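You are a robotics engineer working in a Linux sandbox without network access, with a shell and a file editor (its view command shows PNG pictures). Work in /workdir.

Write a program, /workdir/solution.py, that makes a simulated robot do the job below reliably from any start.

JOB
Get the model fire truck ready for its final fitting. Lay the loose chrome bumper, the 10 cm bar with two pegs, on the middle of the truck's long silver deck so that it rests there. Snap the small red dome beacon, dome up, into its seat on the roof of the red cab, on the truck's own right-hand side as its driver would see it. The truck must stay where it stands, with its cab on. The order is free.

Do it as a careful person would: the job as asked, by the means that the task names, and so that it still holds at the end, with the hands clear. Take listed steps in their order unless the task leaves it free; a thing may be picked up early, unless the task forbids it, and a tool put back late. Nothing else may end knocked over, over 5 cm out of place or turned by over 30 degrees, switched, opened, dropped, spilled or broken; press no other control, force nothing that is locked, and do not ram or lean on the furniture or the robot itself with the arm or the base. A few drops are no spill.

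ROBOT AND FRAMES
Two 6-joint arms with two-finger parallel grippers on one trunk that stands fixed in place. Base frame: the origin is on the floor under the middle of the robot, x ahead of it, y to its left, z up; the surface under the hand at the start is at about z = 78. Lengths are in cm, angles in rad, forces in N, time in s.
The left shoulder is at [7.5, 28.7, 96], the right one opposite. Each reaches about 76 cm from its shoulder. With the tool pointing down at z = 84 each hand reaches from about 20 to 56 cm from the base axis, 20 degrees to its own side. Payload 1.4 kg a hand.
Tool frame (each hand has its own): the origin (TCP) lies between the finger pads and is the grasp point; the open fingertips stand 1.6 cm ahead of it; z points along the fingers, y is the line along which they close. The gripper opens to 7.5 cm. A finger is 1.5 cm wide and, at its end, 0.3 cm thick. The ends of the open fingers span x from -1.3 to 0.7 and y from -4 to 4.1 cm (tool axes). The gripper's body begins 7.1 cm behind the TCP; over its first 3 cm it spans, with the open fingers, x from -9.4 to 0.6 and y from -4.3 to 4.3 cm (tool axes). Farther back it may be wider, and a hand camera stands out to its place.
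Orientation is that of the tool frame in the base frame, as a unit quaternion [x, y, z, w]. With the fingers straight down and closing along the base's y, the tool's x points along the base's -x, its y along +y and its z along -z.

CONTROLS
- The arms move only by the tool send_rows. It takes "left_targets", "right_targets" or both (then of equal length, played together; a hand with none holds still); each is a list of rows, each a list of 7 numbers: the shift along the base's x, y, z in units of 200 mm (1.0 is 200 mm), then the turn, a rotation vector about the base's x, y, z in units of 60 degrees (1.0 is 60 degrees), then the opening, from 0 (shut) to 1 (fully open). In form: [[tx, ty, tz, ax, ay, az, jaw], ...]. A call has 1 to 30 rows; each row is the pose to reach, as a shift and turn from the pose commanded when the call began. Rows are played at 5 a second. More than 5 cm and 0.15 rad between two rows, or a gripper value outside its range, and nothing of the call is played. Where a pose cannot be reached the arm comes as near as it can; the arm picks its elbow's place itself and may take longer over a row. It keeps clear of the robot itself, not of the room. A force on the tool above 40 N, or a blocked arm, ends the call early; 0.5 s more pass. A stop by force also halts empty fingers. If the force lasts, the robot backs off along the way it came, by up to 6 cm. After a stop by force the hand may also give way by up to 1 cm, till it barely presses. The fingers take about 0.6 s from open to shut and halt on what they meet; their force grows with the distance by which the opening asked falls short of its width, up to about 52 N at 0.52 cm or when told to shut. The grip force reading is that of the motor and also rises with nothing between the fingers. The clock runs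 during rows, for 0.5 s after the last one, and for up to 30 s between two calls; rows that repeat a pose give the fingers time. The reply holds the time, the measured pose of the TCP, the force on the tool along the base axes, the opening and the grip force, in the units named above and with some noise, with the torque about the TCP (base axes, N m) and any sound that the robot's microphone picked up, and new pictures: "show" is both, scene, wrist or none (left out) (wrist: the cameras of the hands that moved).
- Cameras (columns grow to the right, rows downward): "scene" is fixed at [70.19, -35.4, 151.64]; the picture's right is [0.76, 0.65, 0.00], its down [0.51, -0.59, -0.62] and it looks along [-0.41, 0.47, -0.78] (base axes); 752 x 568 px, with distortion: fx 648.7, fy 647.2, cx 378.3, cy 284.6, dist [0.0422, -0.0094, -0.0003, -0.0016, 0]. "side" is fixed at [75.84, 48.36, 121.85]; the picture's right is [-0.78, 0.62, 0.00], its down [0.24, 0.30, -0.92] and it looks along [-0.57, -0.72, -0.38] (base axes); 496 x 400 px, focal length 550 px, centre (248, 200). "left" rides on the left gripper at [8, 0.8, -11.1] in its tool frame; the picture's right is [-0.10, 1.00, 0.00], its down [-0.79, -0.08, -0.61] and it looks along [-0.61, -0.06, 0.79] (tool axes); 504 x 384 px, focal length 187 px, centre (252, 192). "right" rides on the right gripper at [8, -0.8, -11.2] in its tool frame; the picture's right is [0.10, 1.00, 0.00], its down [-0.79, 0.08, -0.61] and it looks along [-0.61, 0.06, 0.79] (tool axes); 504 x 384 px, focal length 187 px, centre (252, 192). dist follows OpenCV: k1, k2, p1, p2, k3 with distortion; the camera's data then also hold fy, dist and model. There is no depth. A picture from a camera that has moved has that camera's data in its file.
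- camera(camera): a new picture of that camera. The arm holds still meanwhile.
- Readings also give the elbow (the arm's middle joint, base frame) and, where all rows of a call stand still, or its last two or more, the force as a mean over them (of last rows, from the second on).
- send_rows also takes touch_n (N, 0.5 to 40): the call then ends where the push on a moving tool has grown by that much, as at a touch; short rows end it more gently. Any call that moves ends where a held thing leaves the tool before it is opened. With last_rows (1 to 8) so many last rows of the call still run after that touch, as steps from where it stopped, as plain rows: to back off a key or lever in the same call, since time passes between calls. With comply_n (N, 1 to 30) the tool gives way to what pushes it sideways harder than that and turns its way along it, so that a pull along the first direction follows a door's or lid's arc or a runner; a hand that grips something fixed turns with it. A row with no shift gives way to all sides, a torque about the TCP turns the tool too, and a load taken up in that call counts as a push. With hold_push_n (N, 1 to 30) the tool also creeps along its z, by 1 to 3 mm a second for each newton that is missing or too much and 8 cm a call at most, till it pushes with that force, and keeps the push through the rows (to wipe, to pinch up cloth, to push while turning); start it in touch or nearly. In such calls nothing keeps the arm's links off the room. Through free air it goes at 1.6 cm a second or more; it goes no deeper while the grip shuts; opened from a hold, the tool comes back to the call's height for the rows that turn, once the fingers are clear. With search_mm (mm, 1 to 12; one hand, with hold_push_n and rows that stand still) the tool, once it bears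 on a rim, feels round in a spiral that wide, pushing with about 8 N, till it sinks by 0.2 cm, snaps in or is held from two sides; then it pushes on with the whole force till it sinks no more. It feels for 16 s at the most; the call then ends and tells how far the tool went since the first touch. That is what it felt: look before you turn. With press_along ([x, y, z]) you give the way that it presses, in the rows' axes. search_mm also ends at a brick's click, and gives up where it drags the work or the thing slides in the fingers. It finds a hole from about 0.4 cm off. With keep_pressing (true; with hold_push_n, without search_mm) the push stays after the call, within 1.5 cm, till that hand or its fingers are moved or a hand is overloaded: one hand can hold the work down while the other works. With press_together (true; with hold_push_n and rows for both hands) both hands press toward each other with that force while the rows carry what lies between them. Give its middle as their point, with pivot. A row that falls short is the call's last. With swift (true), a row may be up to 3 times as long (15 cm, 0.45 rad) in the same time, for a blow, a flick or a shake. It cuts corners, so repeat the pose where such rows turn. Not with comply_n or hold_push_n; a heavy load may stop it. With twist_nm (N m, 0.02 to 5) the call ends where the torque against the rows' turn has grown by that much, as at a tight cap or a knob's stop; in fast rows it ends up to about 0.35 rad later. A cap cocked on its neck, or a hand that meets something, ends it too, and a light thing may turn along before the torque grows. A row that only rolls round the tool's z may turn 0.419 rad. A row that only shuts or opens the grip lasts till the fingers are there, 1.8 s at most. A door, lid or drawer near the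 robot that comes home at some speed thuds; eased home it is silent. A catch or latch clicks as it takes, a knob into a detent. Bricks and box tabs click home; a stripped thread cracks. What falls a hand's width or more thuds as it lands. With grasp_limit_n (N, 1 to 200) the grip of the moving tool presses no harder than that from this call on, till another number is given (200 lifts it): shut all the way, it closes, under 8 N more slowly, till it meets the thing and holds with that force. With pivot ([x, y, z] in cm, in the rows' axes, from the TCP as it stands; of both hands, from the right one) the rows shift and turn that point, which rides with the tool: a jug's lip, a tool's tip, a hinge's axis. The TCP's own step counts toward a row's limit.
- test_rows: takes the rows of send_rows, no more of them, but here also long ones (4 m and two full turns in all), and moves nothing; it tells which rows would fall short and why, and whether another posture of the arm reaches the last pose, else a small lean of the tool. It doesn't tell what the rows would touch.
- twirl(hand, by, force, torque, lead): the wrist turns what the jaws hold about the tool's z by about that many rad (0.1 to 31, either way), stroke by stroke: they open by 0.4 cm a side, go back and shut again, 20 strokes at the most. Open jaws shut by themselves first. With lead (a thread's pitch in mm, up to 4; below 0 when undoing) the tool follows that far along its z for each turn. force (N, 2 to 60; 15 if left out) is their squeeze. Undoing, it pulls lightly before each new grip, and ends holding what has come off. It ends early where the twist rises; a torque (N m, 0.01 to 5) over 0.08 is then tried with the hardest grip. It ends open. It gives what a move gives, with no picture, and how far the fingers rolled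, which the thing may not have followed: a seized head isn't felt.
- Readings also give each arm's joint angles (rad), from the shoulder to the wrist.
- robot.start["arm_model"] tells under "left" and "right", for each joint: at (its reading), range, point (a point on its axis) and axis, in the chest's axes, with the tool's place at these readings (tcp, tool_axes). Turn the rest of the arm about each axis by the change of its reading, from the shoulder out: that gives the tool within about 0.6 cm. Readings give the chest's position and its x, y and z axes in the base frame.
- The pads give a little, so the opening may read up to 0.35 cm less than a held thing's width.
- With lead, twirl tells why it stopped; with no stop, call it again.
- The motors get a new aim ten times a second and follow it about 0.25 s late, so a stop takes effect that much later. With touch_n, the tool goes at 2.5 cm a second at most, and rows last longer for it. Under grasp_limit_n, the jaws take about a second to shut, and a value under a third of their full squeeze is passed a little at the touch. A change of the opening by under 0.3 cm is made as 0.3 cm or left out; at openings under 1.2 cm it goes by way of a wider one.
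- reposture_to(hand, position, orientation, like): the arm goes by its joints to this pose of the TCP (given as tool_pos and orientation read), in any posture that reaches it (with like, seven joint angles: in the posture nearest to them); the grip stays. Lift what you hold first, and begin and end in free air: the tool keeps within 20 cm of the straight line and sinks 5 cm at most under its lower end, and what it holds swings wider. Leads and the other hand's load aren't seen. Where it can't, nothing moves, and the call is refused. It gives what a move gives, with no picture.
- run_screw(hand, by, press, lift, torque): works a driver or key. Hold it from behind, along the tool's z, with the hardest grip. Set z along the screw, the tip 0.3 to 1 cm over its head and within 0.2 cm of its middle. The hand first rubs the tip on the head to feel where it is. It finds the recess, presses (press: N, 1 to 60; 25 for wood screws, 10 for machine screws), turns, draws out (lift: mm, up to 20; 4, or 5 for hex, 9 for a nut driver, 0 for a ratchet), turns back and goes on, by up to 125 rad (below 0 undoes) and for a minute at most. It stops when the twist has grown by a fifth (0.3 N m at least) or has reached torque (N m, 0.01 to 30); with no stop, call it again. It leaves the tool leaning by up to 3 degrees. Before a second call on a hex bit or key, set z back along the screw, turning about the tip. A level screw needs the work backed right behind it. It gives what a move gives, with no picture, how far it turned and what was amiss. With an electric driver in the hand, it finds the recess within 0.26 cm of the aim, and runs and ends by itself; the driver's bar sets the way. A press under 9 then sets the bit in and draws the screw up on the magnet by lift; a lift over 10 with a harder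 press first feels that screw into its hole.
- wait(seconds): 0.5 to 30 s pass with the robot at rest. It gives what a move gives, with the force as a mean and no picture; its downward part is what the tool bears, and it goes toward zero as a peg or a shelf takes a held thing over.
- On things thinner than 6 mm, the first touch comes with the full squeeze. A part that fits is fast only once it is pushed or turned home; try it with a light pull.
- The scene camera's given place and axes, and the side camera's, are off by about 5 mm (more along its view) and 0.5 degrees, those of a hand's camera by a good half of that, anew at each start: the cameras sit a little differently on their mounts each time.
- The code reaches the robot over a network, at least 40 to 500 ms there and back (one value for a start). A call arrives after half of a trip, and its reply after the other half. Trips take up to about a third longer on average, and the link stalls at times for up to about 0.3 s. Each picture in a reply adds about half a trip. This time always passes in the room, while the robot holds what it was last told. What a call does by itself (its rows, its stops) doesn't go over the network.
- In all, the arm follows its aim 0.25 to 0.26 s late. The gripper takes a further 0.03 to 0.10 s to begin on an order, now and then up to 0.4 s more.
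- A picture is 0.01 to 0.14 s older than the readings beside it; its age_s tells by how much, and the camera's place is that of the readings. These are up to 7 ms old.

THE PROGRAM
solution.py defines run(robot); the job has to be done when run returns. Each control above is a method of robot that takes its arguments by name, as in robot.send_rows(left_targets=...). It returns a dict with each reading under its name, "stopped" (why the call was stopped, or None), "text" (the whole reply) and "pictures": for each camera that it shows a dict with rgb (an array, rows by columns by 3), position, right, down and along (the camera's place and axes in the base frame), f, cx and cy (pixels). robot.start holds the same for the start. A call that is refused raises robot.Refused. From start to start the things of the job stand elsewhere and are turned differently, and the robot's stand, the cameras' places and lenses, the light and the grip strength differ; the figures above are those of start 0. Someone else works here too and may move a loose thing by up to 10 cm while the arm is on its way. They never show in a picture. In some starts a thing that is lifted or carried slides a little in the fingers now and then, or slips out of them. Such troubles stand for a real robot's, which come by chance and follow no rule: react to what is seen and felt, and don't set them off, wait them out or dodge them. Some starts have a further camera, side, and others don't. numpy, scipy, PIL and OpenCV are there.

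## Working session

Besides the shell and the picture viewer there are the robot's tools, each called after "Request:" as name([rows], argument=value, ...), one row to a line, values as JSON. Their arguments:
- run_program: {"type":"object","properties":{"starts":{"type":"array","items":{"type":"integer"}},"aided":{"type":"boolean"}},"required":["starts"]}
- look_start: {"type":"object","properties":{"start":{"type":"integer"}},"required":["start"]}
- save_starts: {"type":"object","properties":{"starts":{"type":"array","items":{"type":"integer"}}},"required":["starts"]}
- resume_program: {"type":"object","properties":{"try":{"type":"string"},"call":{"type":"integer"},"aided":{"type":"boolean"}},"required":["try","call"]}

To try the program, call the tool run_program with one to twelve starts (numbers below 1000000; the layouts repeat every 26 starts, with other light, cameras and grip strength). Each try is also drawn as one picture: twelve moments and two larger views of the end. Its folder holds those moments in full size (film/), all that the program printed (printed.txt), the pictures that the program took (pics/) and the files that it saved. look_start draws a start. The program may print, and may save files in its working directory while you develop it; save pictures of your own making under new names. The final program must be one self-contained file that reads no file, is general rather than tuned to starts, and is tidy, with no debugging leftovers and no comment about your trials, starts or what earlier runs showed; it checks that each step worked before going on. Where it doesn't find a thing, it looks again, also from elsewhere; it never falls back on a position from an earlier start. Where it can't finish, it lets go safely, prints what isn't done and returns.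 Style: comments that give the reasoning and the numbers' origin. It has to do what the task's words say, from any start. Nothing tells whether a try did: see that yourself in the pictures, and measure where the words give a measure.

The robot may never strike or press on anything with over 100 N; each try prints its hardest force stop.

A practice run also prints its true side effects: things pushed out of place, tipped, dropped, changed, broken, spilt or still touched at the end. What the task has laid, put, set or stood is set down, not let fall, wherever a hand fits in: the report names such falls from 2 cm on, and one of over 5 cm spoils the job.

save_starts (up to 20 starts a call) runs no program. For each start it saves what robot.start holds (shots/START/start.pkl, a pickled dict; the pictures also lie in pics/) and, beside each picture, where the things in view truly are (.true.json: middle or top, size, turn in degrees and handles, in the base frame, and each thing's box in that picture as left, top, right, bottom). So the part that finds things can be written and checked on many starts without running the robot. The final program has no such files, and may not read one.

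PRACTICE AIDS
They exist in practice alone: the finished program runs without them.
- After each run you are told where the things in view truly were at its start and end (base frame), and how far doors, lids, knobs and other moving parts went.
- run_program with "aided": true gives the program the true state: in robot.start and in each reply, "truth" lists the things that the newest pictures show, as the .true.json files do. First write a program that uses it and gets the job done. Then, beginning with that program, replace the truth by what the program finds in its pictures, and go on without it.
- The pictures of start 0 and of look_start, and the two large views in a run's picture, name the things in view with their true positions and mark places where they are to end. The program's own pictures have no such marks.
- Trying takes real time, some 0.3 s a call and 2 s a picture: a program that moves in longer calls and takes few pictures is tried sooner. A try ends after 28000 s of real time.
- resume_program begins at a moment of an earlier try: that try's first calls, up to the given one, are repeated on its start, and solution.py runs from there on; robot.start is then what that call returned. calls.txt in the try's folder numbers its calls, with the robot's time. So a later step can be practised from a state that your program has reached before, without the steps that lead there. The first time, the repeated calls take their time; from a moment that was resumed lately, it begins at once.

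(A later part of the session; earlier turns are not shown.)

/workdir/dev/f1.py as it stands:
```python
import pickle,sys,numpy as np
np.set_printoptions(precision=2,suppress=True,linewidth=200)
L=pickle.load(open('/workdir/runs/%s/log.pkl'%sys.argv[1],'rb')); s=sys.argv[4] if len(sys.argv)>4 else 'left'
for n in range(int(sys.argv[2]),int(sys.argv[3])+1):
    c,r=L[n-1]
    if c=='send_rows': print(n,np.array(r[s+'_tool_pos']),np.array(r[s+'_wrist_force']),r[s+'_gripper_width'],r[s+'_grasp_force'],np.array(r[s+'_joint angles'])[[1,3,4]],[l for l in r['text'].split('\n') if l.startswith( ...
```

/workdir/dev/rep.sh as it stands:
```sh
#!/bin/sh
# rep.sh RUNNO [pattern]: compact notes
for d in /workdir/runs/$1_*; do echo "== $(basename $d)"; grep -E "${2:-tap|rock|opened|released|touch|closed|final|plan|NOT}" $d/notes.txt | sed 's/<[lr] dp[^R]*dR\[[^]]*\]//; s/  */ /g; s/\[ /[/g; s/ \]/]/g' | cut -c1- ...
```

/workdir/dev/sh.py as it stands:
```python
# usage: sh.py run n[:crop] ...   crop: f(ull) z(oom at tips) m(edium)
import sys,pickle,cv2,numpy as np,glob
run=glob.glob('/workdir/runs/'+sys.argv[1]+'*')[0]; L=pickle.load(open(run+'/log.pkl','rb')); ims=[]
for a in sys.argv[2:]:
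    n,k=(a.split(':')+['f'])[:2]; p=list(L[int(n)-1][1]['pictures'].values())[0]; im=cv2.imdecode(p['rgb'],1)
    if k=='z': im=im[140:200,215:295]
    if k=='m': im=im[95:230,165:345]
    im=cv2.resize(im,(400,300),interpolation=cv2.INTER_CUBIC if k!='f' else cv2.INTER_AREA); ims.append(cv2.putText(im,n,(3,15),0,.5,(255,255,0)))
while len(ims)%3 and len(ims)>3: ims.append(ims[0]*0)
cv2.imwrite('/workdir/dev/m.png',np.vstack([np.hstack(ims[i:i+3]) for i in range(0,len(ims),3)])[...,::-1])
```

```bash
cd /workdir/dev; ./rep.sh 052
```

```text
== 052_start0
#9 touch be[12. -2.7 78.6] t0 y-90> 0.90 -0.13 
#11 plan left (17.82 -50 21) [12.2 -2.6 78.8] 
#17 touch be[12. -2.6 78.6] t0 y-90> 0.90 0.10 
#29 closed be[12. -2.6 78.7] t3 y-90> 0.74 [0.04 0.01 0.04] 
#44 tap 0 [0.06 -0.04 -0.08] -0.06 be[2.6 0.4 87.9] t2 y-71> 0.78 
#48 tap 1 [0.03 -0.02 -0.21] -0.20 be[2.6 0.4 87.7] t3 y-71> 0.78 
#50 rock 0 0 be[2.6 0.4 87.7] t3 y-71> False 
#52 rock 5 0 be[2.6 0.4 87.7] t5 y-72> True 
#54 opened be[2.6 0.4 87.7] t0 y-72> True 
#57 released be[2.6 0.4 87.7] t0 y-72> True 
#64 plan right (4.56 (-90 -0.15 2.80 0) 4 0) 
#72 touch be[2.6 0.4 87.7] t0 y-72> 0.90 0.51 
#77 closed bumper 1.41 [0.24 -0.04 1.76] bu[11.7 -14.3 79.5] t4 y104
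#82 touch be[2.6 0.4 87.7] t0 y-72> 0.90 -0.19 
#87 final ([1.09 -18.23 83.8] 3.13) bu[0.6 -18.4 85.] t0 y179
== 052_start1
#9 touch be[12. -2.7 78.6] t0 y-90> 0.90 0.19 
#11 plan left (24.12 -55 27) [12.1 -2.8 78.8] 
#17 touch be[12. -2.7 78.6] t0 y-90> 0.90 0.51 
#37 closed be[12.1 -2.7 78.8] t11 y-85> 0.75 [0.1 0.03 -0.01] 
#54 tap 0 [0.12 -0.07 -0.16] -0.13 be[2.6 0.5 87.9] t6 y-59> 0.73 
#56 rock 0 0 be[2.6 0.5 87.9] t6 y-59> False 
#58 rock 5 0 be[2.6 0.4 87.9] t7 y-59> False 
#60 rock 5 180 be[2.6 0.4 87.9] t8 y-59> False 
#62 rock 5 120 be[2.6 0.5 87.9] t10 y-59> False 
#64 rock 5 300 be[2.6 0.4 87.9] t2 y-59> False 
#66 rock 5 240 be[2.6 0.4 87.9] t3 y-59> False 
#68 rock 5 60 be[2.6 0.5 87.9] t10 y-59> False 
#70 rock 9 0 be[2.6 0.4 87.9] t9 y-59> False 
#72 rock 9 30 be[2.7 0.4 87.9] t12 y-59> False 
#74 rock 9 -30 be[2.6 0.4 87.9] t6 y-59> False 
#76 rock 9 180 be[2.5 0.6 87.9] t11 y-60> False 
#78 rock 9 150 be[2.5 0.5 87.8] t13 y-59> False 
#80 rock 9 210 be[2.5 0.5 87.9] t9 y-59> False 
#82 rock 9 270 be[2.5 0.4 87.9] t3 y-59> False 
#84 rock 9 90 be[2.6 0.5 87.8] t15 y-58> False 
#88 tap 1 [0.14 -0.1 -0.14] -0.10 be[2.6 0.5 87.9] t6 y-59> 0.75 
#92 tap 2 [0.19 -0.08 -0.14] -0.10 be[2.6 0.4 87.9] t5 y-59> 0.75 
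#96 tap 3 [-0.06 -0.03 -0.08] -0.10 be[2.4 0.4 87.9] t6 y-59> 0.75 
#100 tap 4 [-0.1 0.01 -0.09] -0.12 be[2.4 0.5 87.9] t6 y-59> 0.75 
#104 tap 5 [0.07 -0.02 -0.14] -0.12 be[2.5 0.5 87.9] t5 y-59> 0.75 
#108 tap 6 [0.14 -0.04 -0.14] -0.10 be[2.5 0.5 87.9] t5 y-59> 0.75 
#112 tap 7 [0.09 -0.04 -0.1] -0.08 be[2.5 0.5 87.9] t6 y-59> 0.75 
#116 tap 8 [-0.04 0.03 -0.12] -0.13 be[2.4 0.5 87.9] t5 y-58> 0.75 
#120 tap 9 [-0.02 0.12 -0.1] -0.11 be[2.4 0.5 87.9] t5 y-58> 0.75 
#124 tap 10 [0.12 -0.05 -0.14] -0.11 be[2.5 0.5 87.9] t5 y-58> 0.75 
#128 tap 11 [0.17 -0.04 -0.12] -0.08 be[2.6 0.4 87.9] t5 y-58> 0.75 
#132 tap 12 [-0.13 0.03 -0.11] -0.14 be[2.4 0.5 87.9] t5 y-58> 0.75 
#136 tap 13 [0.15 -0.05 -0.13] -0.09 be[2.5 0.4 87.9] t5 y-58> 0.75 
#140 tap 14 [-0.29 0.16 -0.1] -0.17 be[2.1 0.6 88.] t5 y-58> 0.75 
#144 tap 15 [0.14 -0.03 -0.14] -0.10 be[2.6 0.4 87.9] t5 y-58> 0.75 
#148 tap 16 [0.13 -0.06 -0.14] -0.11 be[2.5 0.4 87.9] t5 y-58> 0.75 
#152 tap 17 [-0.21 0.07 -0.09] -0.14 be[2.2 0.6 88.] t5 y-58> 0.75 
#156 tap 18 [0.16 -0.04 -0.15] -0.11 be[2.6 0.5 87.9] t5 y-58> 0.75 
#160 tap 19 [0.11 -0. -0.11] -0.08 be[2.5 0.5 87.9] t5 y-58> 0.75 
#164 tap 20 [0.09 -0.04 -0.14] -0.12 be[2.5 0.5 87.9] t5 y-58> 0.75 
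#168 tap 21 [0.13 0.01 -0.14] -0.11 be[2.5 0.5 87.9] t5 y-57> 0.75 
#172 tap 22 [0.11 -0.03 -0.13] -0.11 be[2.5 0.5 87.9] t5 y-57> 0.75 
#176 tap 23 [0.07 -0.02 -0.12] -0.11 be[2.4 0.5 87.9] t5 y-57> 0.75 
#180 tap 24 [0.11 -0.03 -0.13] -0.10 be[2.5 0.5 87.9] t5 y-57> 0.75 
#184 tap 25 [-0.31 0.1 -0.07] -0.14 be[2.1 0.6 88.] t5 y-57> 0.75 
#188 tap 26 [0.1 -0.03 -0.13] -0.10 be[2.5 0.5 87.9] t5 y-57> 0.75 
#192 tap 27 [0.13 -0.02 -0.09] -0.06 be[2.5 0.4 87.9] t5 y-57> 0.75 
#196 tap 28 [-0.03 0.01 -0.12] -0.12 be[2.4 0.4 87.9] t5 y-57> 0.75 
#200 tap 29 [0.07 -0.03 -0.09] -0.07 be[2.5 0.4 87.9] t5 y-57> 0.75 
#204 tap 30 [-0.21 0.03 -0.07] -0.12 be[2.2 0.5 88.] t5 y-57> 0.75 
#208 tap 31 [0.07 0.01 -0.12] -0.11 be[2.5 0.5 87.9] t5 y-57> 0.75 
#212 tap 32 [0.13 -0.01 -0.1] -0.07 be[2.5 0.4 87.9] t5 y-56> 0.75 
#216 tap 33 [0.15 -0.02 -0.12] -0.09 be[2.5 0.4 87.9] t5 y-56> 0.75 
#220 tap 34 [0.09 0.02 -0.09] -0.07 be[2.5 0.4 87.9] t5 y-56> 0.75 
#224 tap 35 [-0.04 -0.1 -0.08] -0.09 be[2.4 0.4 87.9] t5 y-56> 0.75 
#228 tap 36 [-0.17 0. -0.08] -0.12 be[2.2 0.4 87.9] t5 y-56> 0.75 
#232 tap 37 [-0.2 0.05 -0.09] -0.14 be[2.2 0.5 87.9] t5 y-56> 0.75 
#236 tap 38 [0.04 -0.06 -0.11] -0.10 be[2.6 0.4 87.9] t5 y-56> 0.75 
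#240 tap 39 [0.14 -0.02 -0.18] -0.15 be[2.5 0.5 87.8] t5 y-56> 0.75 
#244 tap 40 [-0.09 0.33 -0.08] -0.10 be[2.3 0.8 87.9] t5 y-55> 0.73 
#248 tap 41 [0.16 -0.01 -0.11] -0.07 be[2.6 0.5 87.9] t5 y-55> 0.73 
#252 tap 42 [-0.2 0.09 -0.07] -0.12 be[2.2 0.6 88.] t5 y-55> 0.73 
#256 tap 43 [0.09 -0. -0.1] -0.08 be[2.6 0.5 87.9] t5 y-55> 0.73 
#260 tap 44 [0.14 -0.05 -0.16] -0.12 be[2.6 0.4 87.9] t5 y-55> 0.73 
#264 tap 45 [-0.15 0.11 -0.09] -0.13 be[2.3 0.6 87.9] t5 y-55> 0.73 
#268 tap 46 [0.12 -0.03 -0.14] -0.11 be[2.6 0.5 87.9] t5 y-54> 0.73 
#272 tap 47 [0.09 -0.01 -0.13] -0.11 be[2.6 0.5 87.9] t5 y-54> 0.73 
#276 tap 48 [0.06 -0.02 -0.09] -0.08 be[2.5 0.5 87.9] t5 y-54> 0.73 
#280 tap 49 [-0.07 0.14 -0.08] -0.09 be[2.3 0.6 87.9] t5 y-54> 0.73 
#284 tap 50 [-0.04 0.11 -0.08] -0.09 be[2.3 0.6 87.9] t5 y-54> 0.73 
#288 tap 51 [-0.08 0.11 -0.12] -0.14 be[2.4 0.6 87.9] t5 y-53> 0.73 
#292 tap 52 [-0.06 0.09 -0.09] -0.11 be[2.4 0.6 87.9] t5 y-53> 0.73 
#296 tap 53 [0.15 -0.07 -0.11] -0.08 be[2.6 0.4 87.9] t5 y-53> 0.73 
#300 tap 54 [0.1 -0.01 -0.12] -0.10 be[2.6 0.4 87.9] t5 y-53> 0.73 
#304 tap 55 [-0.31 0.14 -0.04] -0.11 be[2.2 0.6 88.] t5 y-52> 0.73 
#308 tap 56 [0.14 -0.01 -0.16] -0.13 be[2.5 0.5 87.9] t5 y-52> 0.73 
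#312 tap 57 [0.08 -0.01 -0.13] -0.11 be[2.6 0.5 87.9] t5 y-52> 0.73 
#316 tap 58 [-0.2 0.03 -0.06] -0.11 be[2.3 0.5 88.] t5 y-52> 0.73 
#320 tap 59 [-0.06 -0.14 -0.09] -0.11 be[2.4 0.4 87.9] t5 y-52> 0.73 
#324 tap 60 [-0.05 -0.07 -0.1] -0.11 be[2.4 0.4 87.9] t5 y-52> 0.73 
#328 tap 61 [0.16 -0.01 -0.11] -0.07 be[2.6 0.4 87.9] t5 y-51> 0.73 
#332 tap 62 [0.1 -0.01 -0.1] -0.08 be[2.6 0.4 87.9] t5 y-51> 0.73 
#336 tap 63 [0.13 0.05 -0.2] -0.17 be[2.6 0.5 87.8] t5 y-51> 0.73 
#340 tap 64 [-0.03 0.2 -0.08] -0.09 be[2.5 0.7 87.9] t5 y-51> 0.73 
#344 tap 65 [-0.02 0.11 -0.11] -0.12 be[2.4 0.7 87.9] t5 y-51> 0.73 
#348 tap 66 [0.16 -0.02 -0.11] -0.07 be[2.6 0.4 87.9] t5 y-50> 0.73 
#352 tap 67 [0.09 0.01 -0.09] -0.07 be[2.6 0.5 87.9] t5 y-50> 0.73 
#356 tap 68 [-0.11 0.05 -0.08] -0.11 be[2.4 0.6 87.9] t5 y-50> 0.73 
#360 tap 69 [0.1 0. -0.12] -0.10 be[2.6 0.5 87.9] t5 y-50> 0.73 
#364 tap 70 [0.1 -0.02 -0.14] -0.12 be[2.6 0.5 87.9] t5 y-50> 0.73 
#368 tap 71 [0.02 0.17 -0.09] -0.09 be[2.4 0.6 87.9] t5 y-50> 0.73 
#372 tap 72 [-0.06 0.16 -0.08] -0.10 be[2.4 0.6 87.9] t5 y-50> 0.73 
#376 tap 73 [-0.18 0.18 -0.02] -0.06 be[2.3 0.6 87.9] t5 y-50> 0.73 
#380 tap 74 [0.16 -0.06 -0.12] -0.08 be[2.7 0.4 87.9] t5 y-50> 0.73 
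#384 tap 75 [0.12 0.05 -0.09] -0.06 be[2.6 0.5 87.9] t5 y-50> 0.73 
#388 tap 76 [0.03 -0.02 -0.12] -0.11 be[2.5 0.4 87.9] t4 y-50> 0.73 
#392 tap 77 [0.09 -0.03 -0.12] -0.10 be[2.5 0.4 87.9] t5 y-50> 0.73 
#396 tap 78 [-0. 0.16 -0.08] -0.08 be[2.5 0.6 87.9] t5 y-49> 0.73 
#400 tap 79 [0.08 -0.03 -0.12] -0.10 be[2.5 0.5 87.9] t5 y-49> 0.73 
#410 plan right (39.30 (0 2.00 3.90 8) 24 0) 
== 052_start17
#9 touch be[12. -2.8 78.6] t0 y-90> 0.90 -0.10 
#11 plan left (32.06 -55 33) [12. -2.8 78.8] 
#19 touch be[12. -3. 78.6] t0 y-90> 0.90 0.29 
#39 closed be[12. -3. 78.6] t0 y-90> 0.58 [0.01 0.04 0.] 
#58 tap 0 [0.13 -0.06 0.03] 0.06 be[3. 0.2 87.8] t1 y-66> 0.58 
#62 tap 1 [0.05 0.05 0.02] 0.04 be[2.8 0.2 87.8] t1 y-66> 0.58 
#66 tap 2 [-0.25 0.1 -0.07] -0.13 be[2.6 0.4 87.7] t1 y-67> 0.58 
#68 opened be[2.6 0.4 87.7] t0 y-65> True 
#71 released be[2.6 0.4 87.7] t0 y-65> True 
#78 plan right (68.10 (180 2.00 3.90 8) 24 0) 
== 052_start7
#10 touch be[12. -2.9 78.6] t0 y-90> 0.90 0.42 
#12 plan left (21.79 -50 24) [12.1 -3. 78.8] 
#18 touch be[12. -3. 78.6] t0 y-90> 0.90 0.02 
#32 closed be[12. -3. 78.6] t0 y-90> 0.74 [-0. 0.03 -0.01] 
#45 tap 0 [0.01 0.03 -0.17] -0.16 be[2.6 0.5 87.7] t0 y-70> 0.74 
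#47 opened be[2.6 0.5 87.7] t0 y-70> True 
#50 released be[2.6 0.5 87.7] t0 y-70> True 
#57 plan right (91.60 (180 2.00 3.90 8) 40 0) 
#65 touch be[2.6 0.5 87.7] t0 y-70> 0.90 0.61 
#70 closed bumper 0.0 [-1.26 0. 3.07] bu[11.8 -16.5 79.4] t2 y-93
```

```bash
cd /workdir/dev; for s in 7 17; do sed -n '/seek bumper/,$p' /workdir/runs/052_start$s/notes.txt | sed 's/be\[[^>]*>//; s/  */ /g' | cut -c1-140; done; python3 f1.py 052_start17 79 85 right; python3 sh.py 052_start7 59 62 64 67 69 72; cp m.png m1.png;  python3 sh.py 052_start17 80 81 83; python3 -c "
import cv2,numpy as np
cv2.imwrite('m.png',np.vstack([cv2.imread('m1.png'),cv2.imread('m.png')]))"
```

```text
#55 seek bumper 0.93 [ 12. -13.8 78. ] 86.00 bu[ 12.1 -14.5 79.4] t2 y-93
#57 lookout <r dp[2.61 0.67 0.43] dR[-0.4 -2.8 -0.2] True 
#57 lookout bumper 0.52 ([ 12.2 -13.8 78. ] 1.57) bu[ 12.1 -14.5 79.4] t2 y-93
#57 plan right (91.60 (180 2.00 3.90 8) 40 0) 
#59 sight bumper 0.37 ([ 12.8 -12.76 78. ] 4.73) bu[ 12.1 -14.5 79.4] t2 y-93
#60 track bumper ([ 12.8 -12.75 78. ] -1.56) bu[ 12.1 -14.5 79.4] t2 y-93
#62 track bumper ([ 12.76 -10.61 78. ] -1.54) bu[ 12.1 -14.5 79.4] t2 y-93
#62 home_in [-0.24 2.09 -0.2 ] 
#64 track bumper None bu[ 12.1 -14.5 79.4] t2 y-93
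#64 home_in [ 0.01 0.2 -0.28] 
#65 touch <r dp[2.61 0.67 0.43] dR[-0.4 -2.8 -0.2] 0.90 0.61 
#67 track bumper None bu[ 11.7 -16.2 79.4] t2 y-97
#67 home_in [0.23 0.24 0. ] 
#69 track bumper None bu[ 11.8 -16.5 79.4] t2 y-93
#69 home_in [-0.21 -0.01 0. ] 
#70 closed bumper 0.0 [-1.26 0. 3.07] bu[ 11.8 -16.5 79.4] t2 y-93
#72 lifted bumper 0.0 bu[ 11.8 -16.5 79.4] t2 y-93
#78 cpu 8.80 
#76 seek bumper 0.74 [ 13.56 -27.47 78. ] 171.00 bu[ 12.9 -27.1 79.2] t0 y173
#78 lookout <r dp[-0.02 0.05 0.05] dR[ 2.1 1.5 -4.5] True 
#78 lookout bumper 0.70 ([ 13.56 -27.47 78. ] 3.02) bu[ 12.9 -27.1 79.2] t0 y173
#78 plan right (68.10 (180 2.00 3.90 8) 24 0) 
#80 sight bumper 0.66 ([ 13.72 -27.61 78. ] 3.02) bu[ 12.9 -27.1 79.2] t0 y173
#81 track bumper ([ 13.72 -27.6 78. ] 3.01) bu[ 12.9 -27.1 79.2] t0 y173
#83 track bumper ([ 13.83 -27.6 78. ] 3.02) bu[ 12.9 -27.1 79.2] t0 y173
#83 home_in [-0.11 -0.02 -0.06] 
#89 cpu 9.64 
79 [ 60.52 -12.05  83.94] [-9.5 -3.  -0.2] 3.89 0.0 [1.14 0.65 0.93] []
82 [ 61.27 -12.15  81.62] [-6.8 -2.8 -0.9] 3.89 0.1 [1.2  0.63 0.89] []
84 [ 61.25 -11.97  80.09] [9.1 2.3 0.7] 3.89 0.0 [1.22 0.64 0.85] []
85 [ 61.28 -12.04  80.05] [3.2 0.  0.4] 3.89 0.0 [1.22 0.64 0.85] []
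```

View /workdir/dev/m.png

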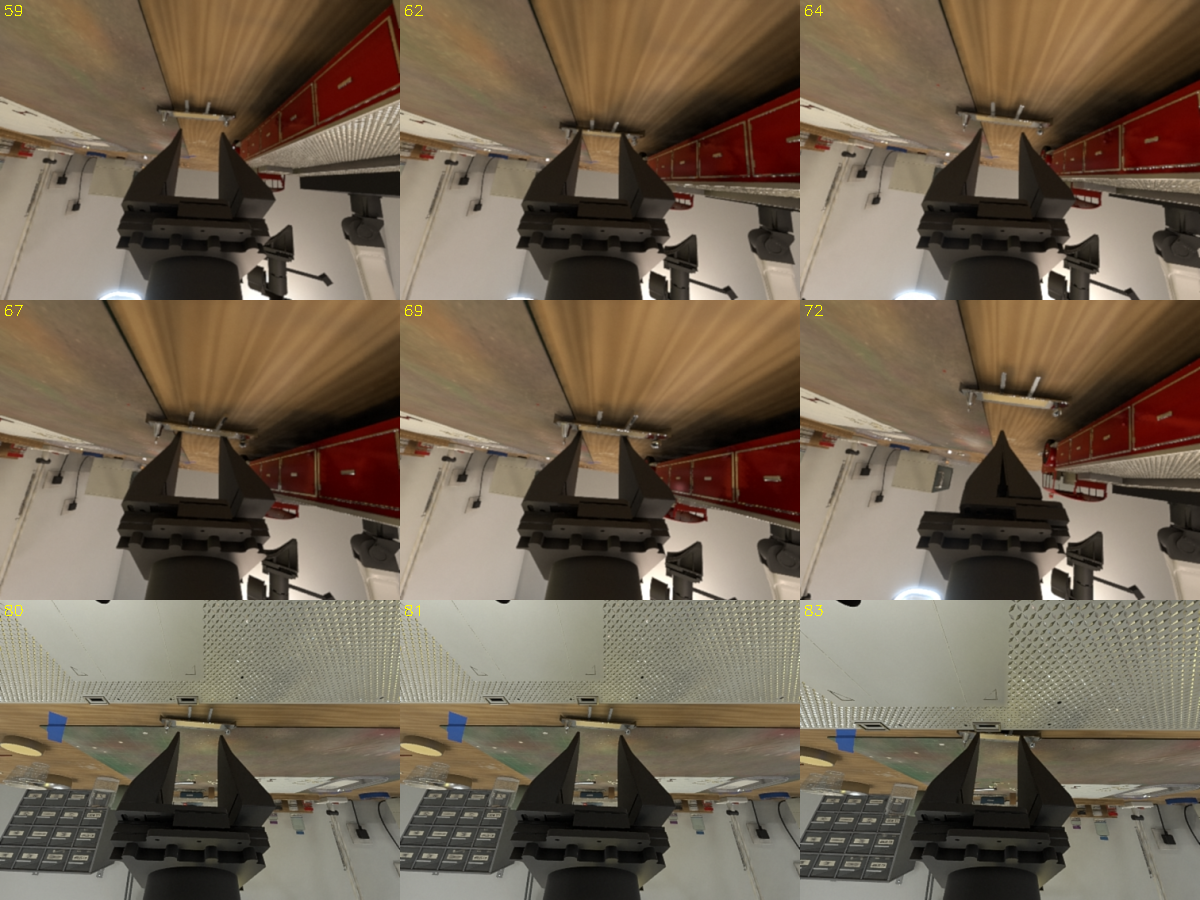

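```bash
cd /workdir/dev; ls; wc -l src/*.py; cat mk.sh; cat src/a_head.py
```

```text
__pycache__
_x.py
a.txt
b.txt
cams2_005_start0_left.pkl
cams2_015_start5_left.pkl
cams2_030_start5_left.pkl
cams2_032_start9_left.pkl
cams2_032_start9_right.pkl
cams_004_start0.pkl
cams_005_start0.pkl
core.py
core_old.py
crop.py
e1.py
e10.py
e11.py
e12.py
e13.py
e14.py
e15.py
e16.py
e2.py
e3.py
e4.py
e5.py
e6.py
e7.py
e8.py
e9.py
f1.py
f2.py
ft.pkl
g1.py
geo.py
hs.pkl
k1.py
k2.py
k3.py
kin.py
lg.py
lg2.py
list.py
look.pkl
m.png
m1.png
mk.sh
mont.py
o0.png
o1.png
o1.py
o2.png
o2.py
o3.py
o4.py
o5.py
o6.py
o7.py
o8.py
ortho.pkl
ortho2.pkl
p1.py
poses.py
r1.py
r2.py
r3.py
r4.py
r5.py
r6.py
r7.py
rep.sh
replay.py
roof.pkl
rs.sh
sh.py
src
src_034
src_042
t1.py
t10.py
t2.py
t3.py
t4.py
t5.py
t6.py
t7.py
t8.py
t9.py
x1.py
x2.py
x3.py
x4.py
x5.py
x6.py
x7.py
x8.py
x9.py
xlib.py
zoom.py
   69 src/a_head.py
  235 src/b_vis.py
   90 src/c_find.py
  280 src/d_arm.py
  450 src/e_job.py
   49 src/z_dev.py
 1173 total
#!/bin/sh
cd /workdir/dev/src; cat a_head.py b_vis.py c_find.py d_arm.py e_job.py z_dev.py $1 > /workdir/solution.py
"""Lay the chrome bumper on the fire truck's deck and snap the beacon into the cab's roof.

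The arms' readings are off by millimetres and degrees, so the hand cameras measure each hand
against the truck itself. All places are in cm in the truck's frame: the origin on the floor
under the cab's middle, y the way the truck drives, x to its driver's right, z up.
"""
import collections
import copy
import itertools
import re

import cv2
import numpy as np
from scipy.spatial.transform import Rotation

UP = np.array([0.0, 0.0, 1.0])
TABLE = 78.0

# The truck's measures, taken from pictures of the model.
DECK_Z, DECK_HALF, DECK_REAR, DECK_FRONT, DECK_PLATE = 83.8, 4.83, -39.2, -7.35, 0.2
LEDGE_X, LEDGE_Z, LEDGE_REAR = -4.57, 84.7, -27.6  # a step along the deck's left side
DECK_MIDDLE = np.array([0.2, -18.6, DECK_Z])       # of the free stretch beside that step
SEAT = np.array([2.42, 0.48, 87.3])                # the front boss on the roof's right side
SEAT_SLOPE = np.array([0.24, 0.0, 1.0])            # the normal of the roof there
# The roof is a convex cap: rings of (height, half width, y where the round front begins, front).
ROOF_RINGS, ROOF_REAR = ((86.5, 3.89, 1.9, 3.92), (87.15, 3.28, 1.7, 3.4), (87.5, 1.5, 0.5, 1.8)), -4.45
TRUCK_BOXES = np.array([
    [[-4.0, -4.5, TABLE], [4.0, 4.2, 87.5]],       # cab
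    [[-5.0, -7.4, TABLE], [5.0, 5.6, 84.0]],       # bonnet and mudguards
    [[-5.0, -40.4, TABLE], [5.0, -7.3, DECK_Z]],   # body
    [[-4.6, -27.7, TABLE], [-2.4, -7.3, LEDGE_Z]],  # step
    [[-2.1, -10.5, TABLE], [2.1, -7.0, 86.5]]])    # boom rest

# The bumper in its own frame: the origin under the bar's middle, x the way the pegs point.
BAR_HEIGHT, BAR_WIDTH, BAR_HALF = 0.95, 1.55, 4.8
STRIP_HALF = np.array([0.54, 2.85])                # the cream strip on top of the bar
PEG_Y, PEG_Z, PEG_END = 1.2, 0.4, 2.75

# The beacon: a red dome on a chrome rim with a peg below; heights above the peg's end.
DOME_WIDTH, DOME_Z = 0.75, 0.8

# A finger's outline as its hand's camera sees it: (tool x, thickness outward from the pad, tool z).
FINGER = np.array([[-2.78, 0, -1.5], [-0.46, 0, 1.6], [0.59, 0, 1.6], [0.59, 0.29, 1.6],
                   [0.66, 0.74, -1.16], [0.66, 1.3, -2.5]])
FULL_OPEN = 7.5


class Trouble(Exception):
    """A step did not work; the text says which."""


def turn(vector):
    return Rotation.from_rotvec(vector).as_matrix()


def turn_between(start, end):
    return Rotation.from_matrix(end @ start.T).as_rotvec()


def attitude(yaw, pitch=0.0, roll=0.0):
    """Tool axes from degrees. All zero: fingers down, closing along y, the camera on the -x side.
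    Pitch leans the fingers away from the camera, roll leans them along their closing line."""
    return Rotation.from_euler("ZYX", [yaw, -pitch, roll], degrees=True).as_matrix() @ np.diag([-1, 1, -1])


def length(vectors):
    return np.linalg.norm(vectors, axis=-1)
```

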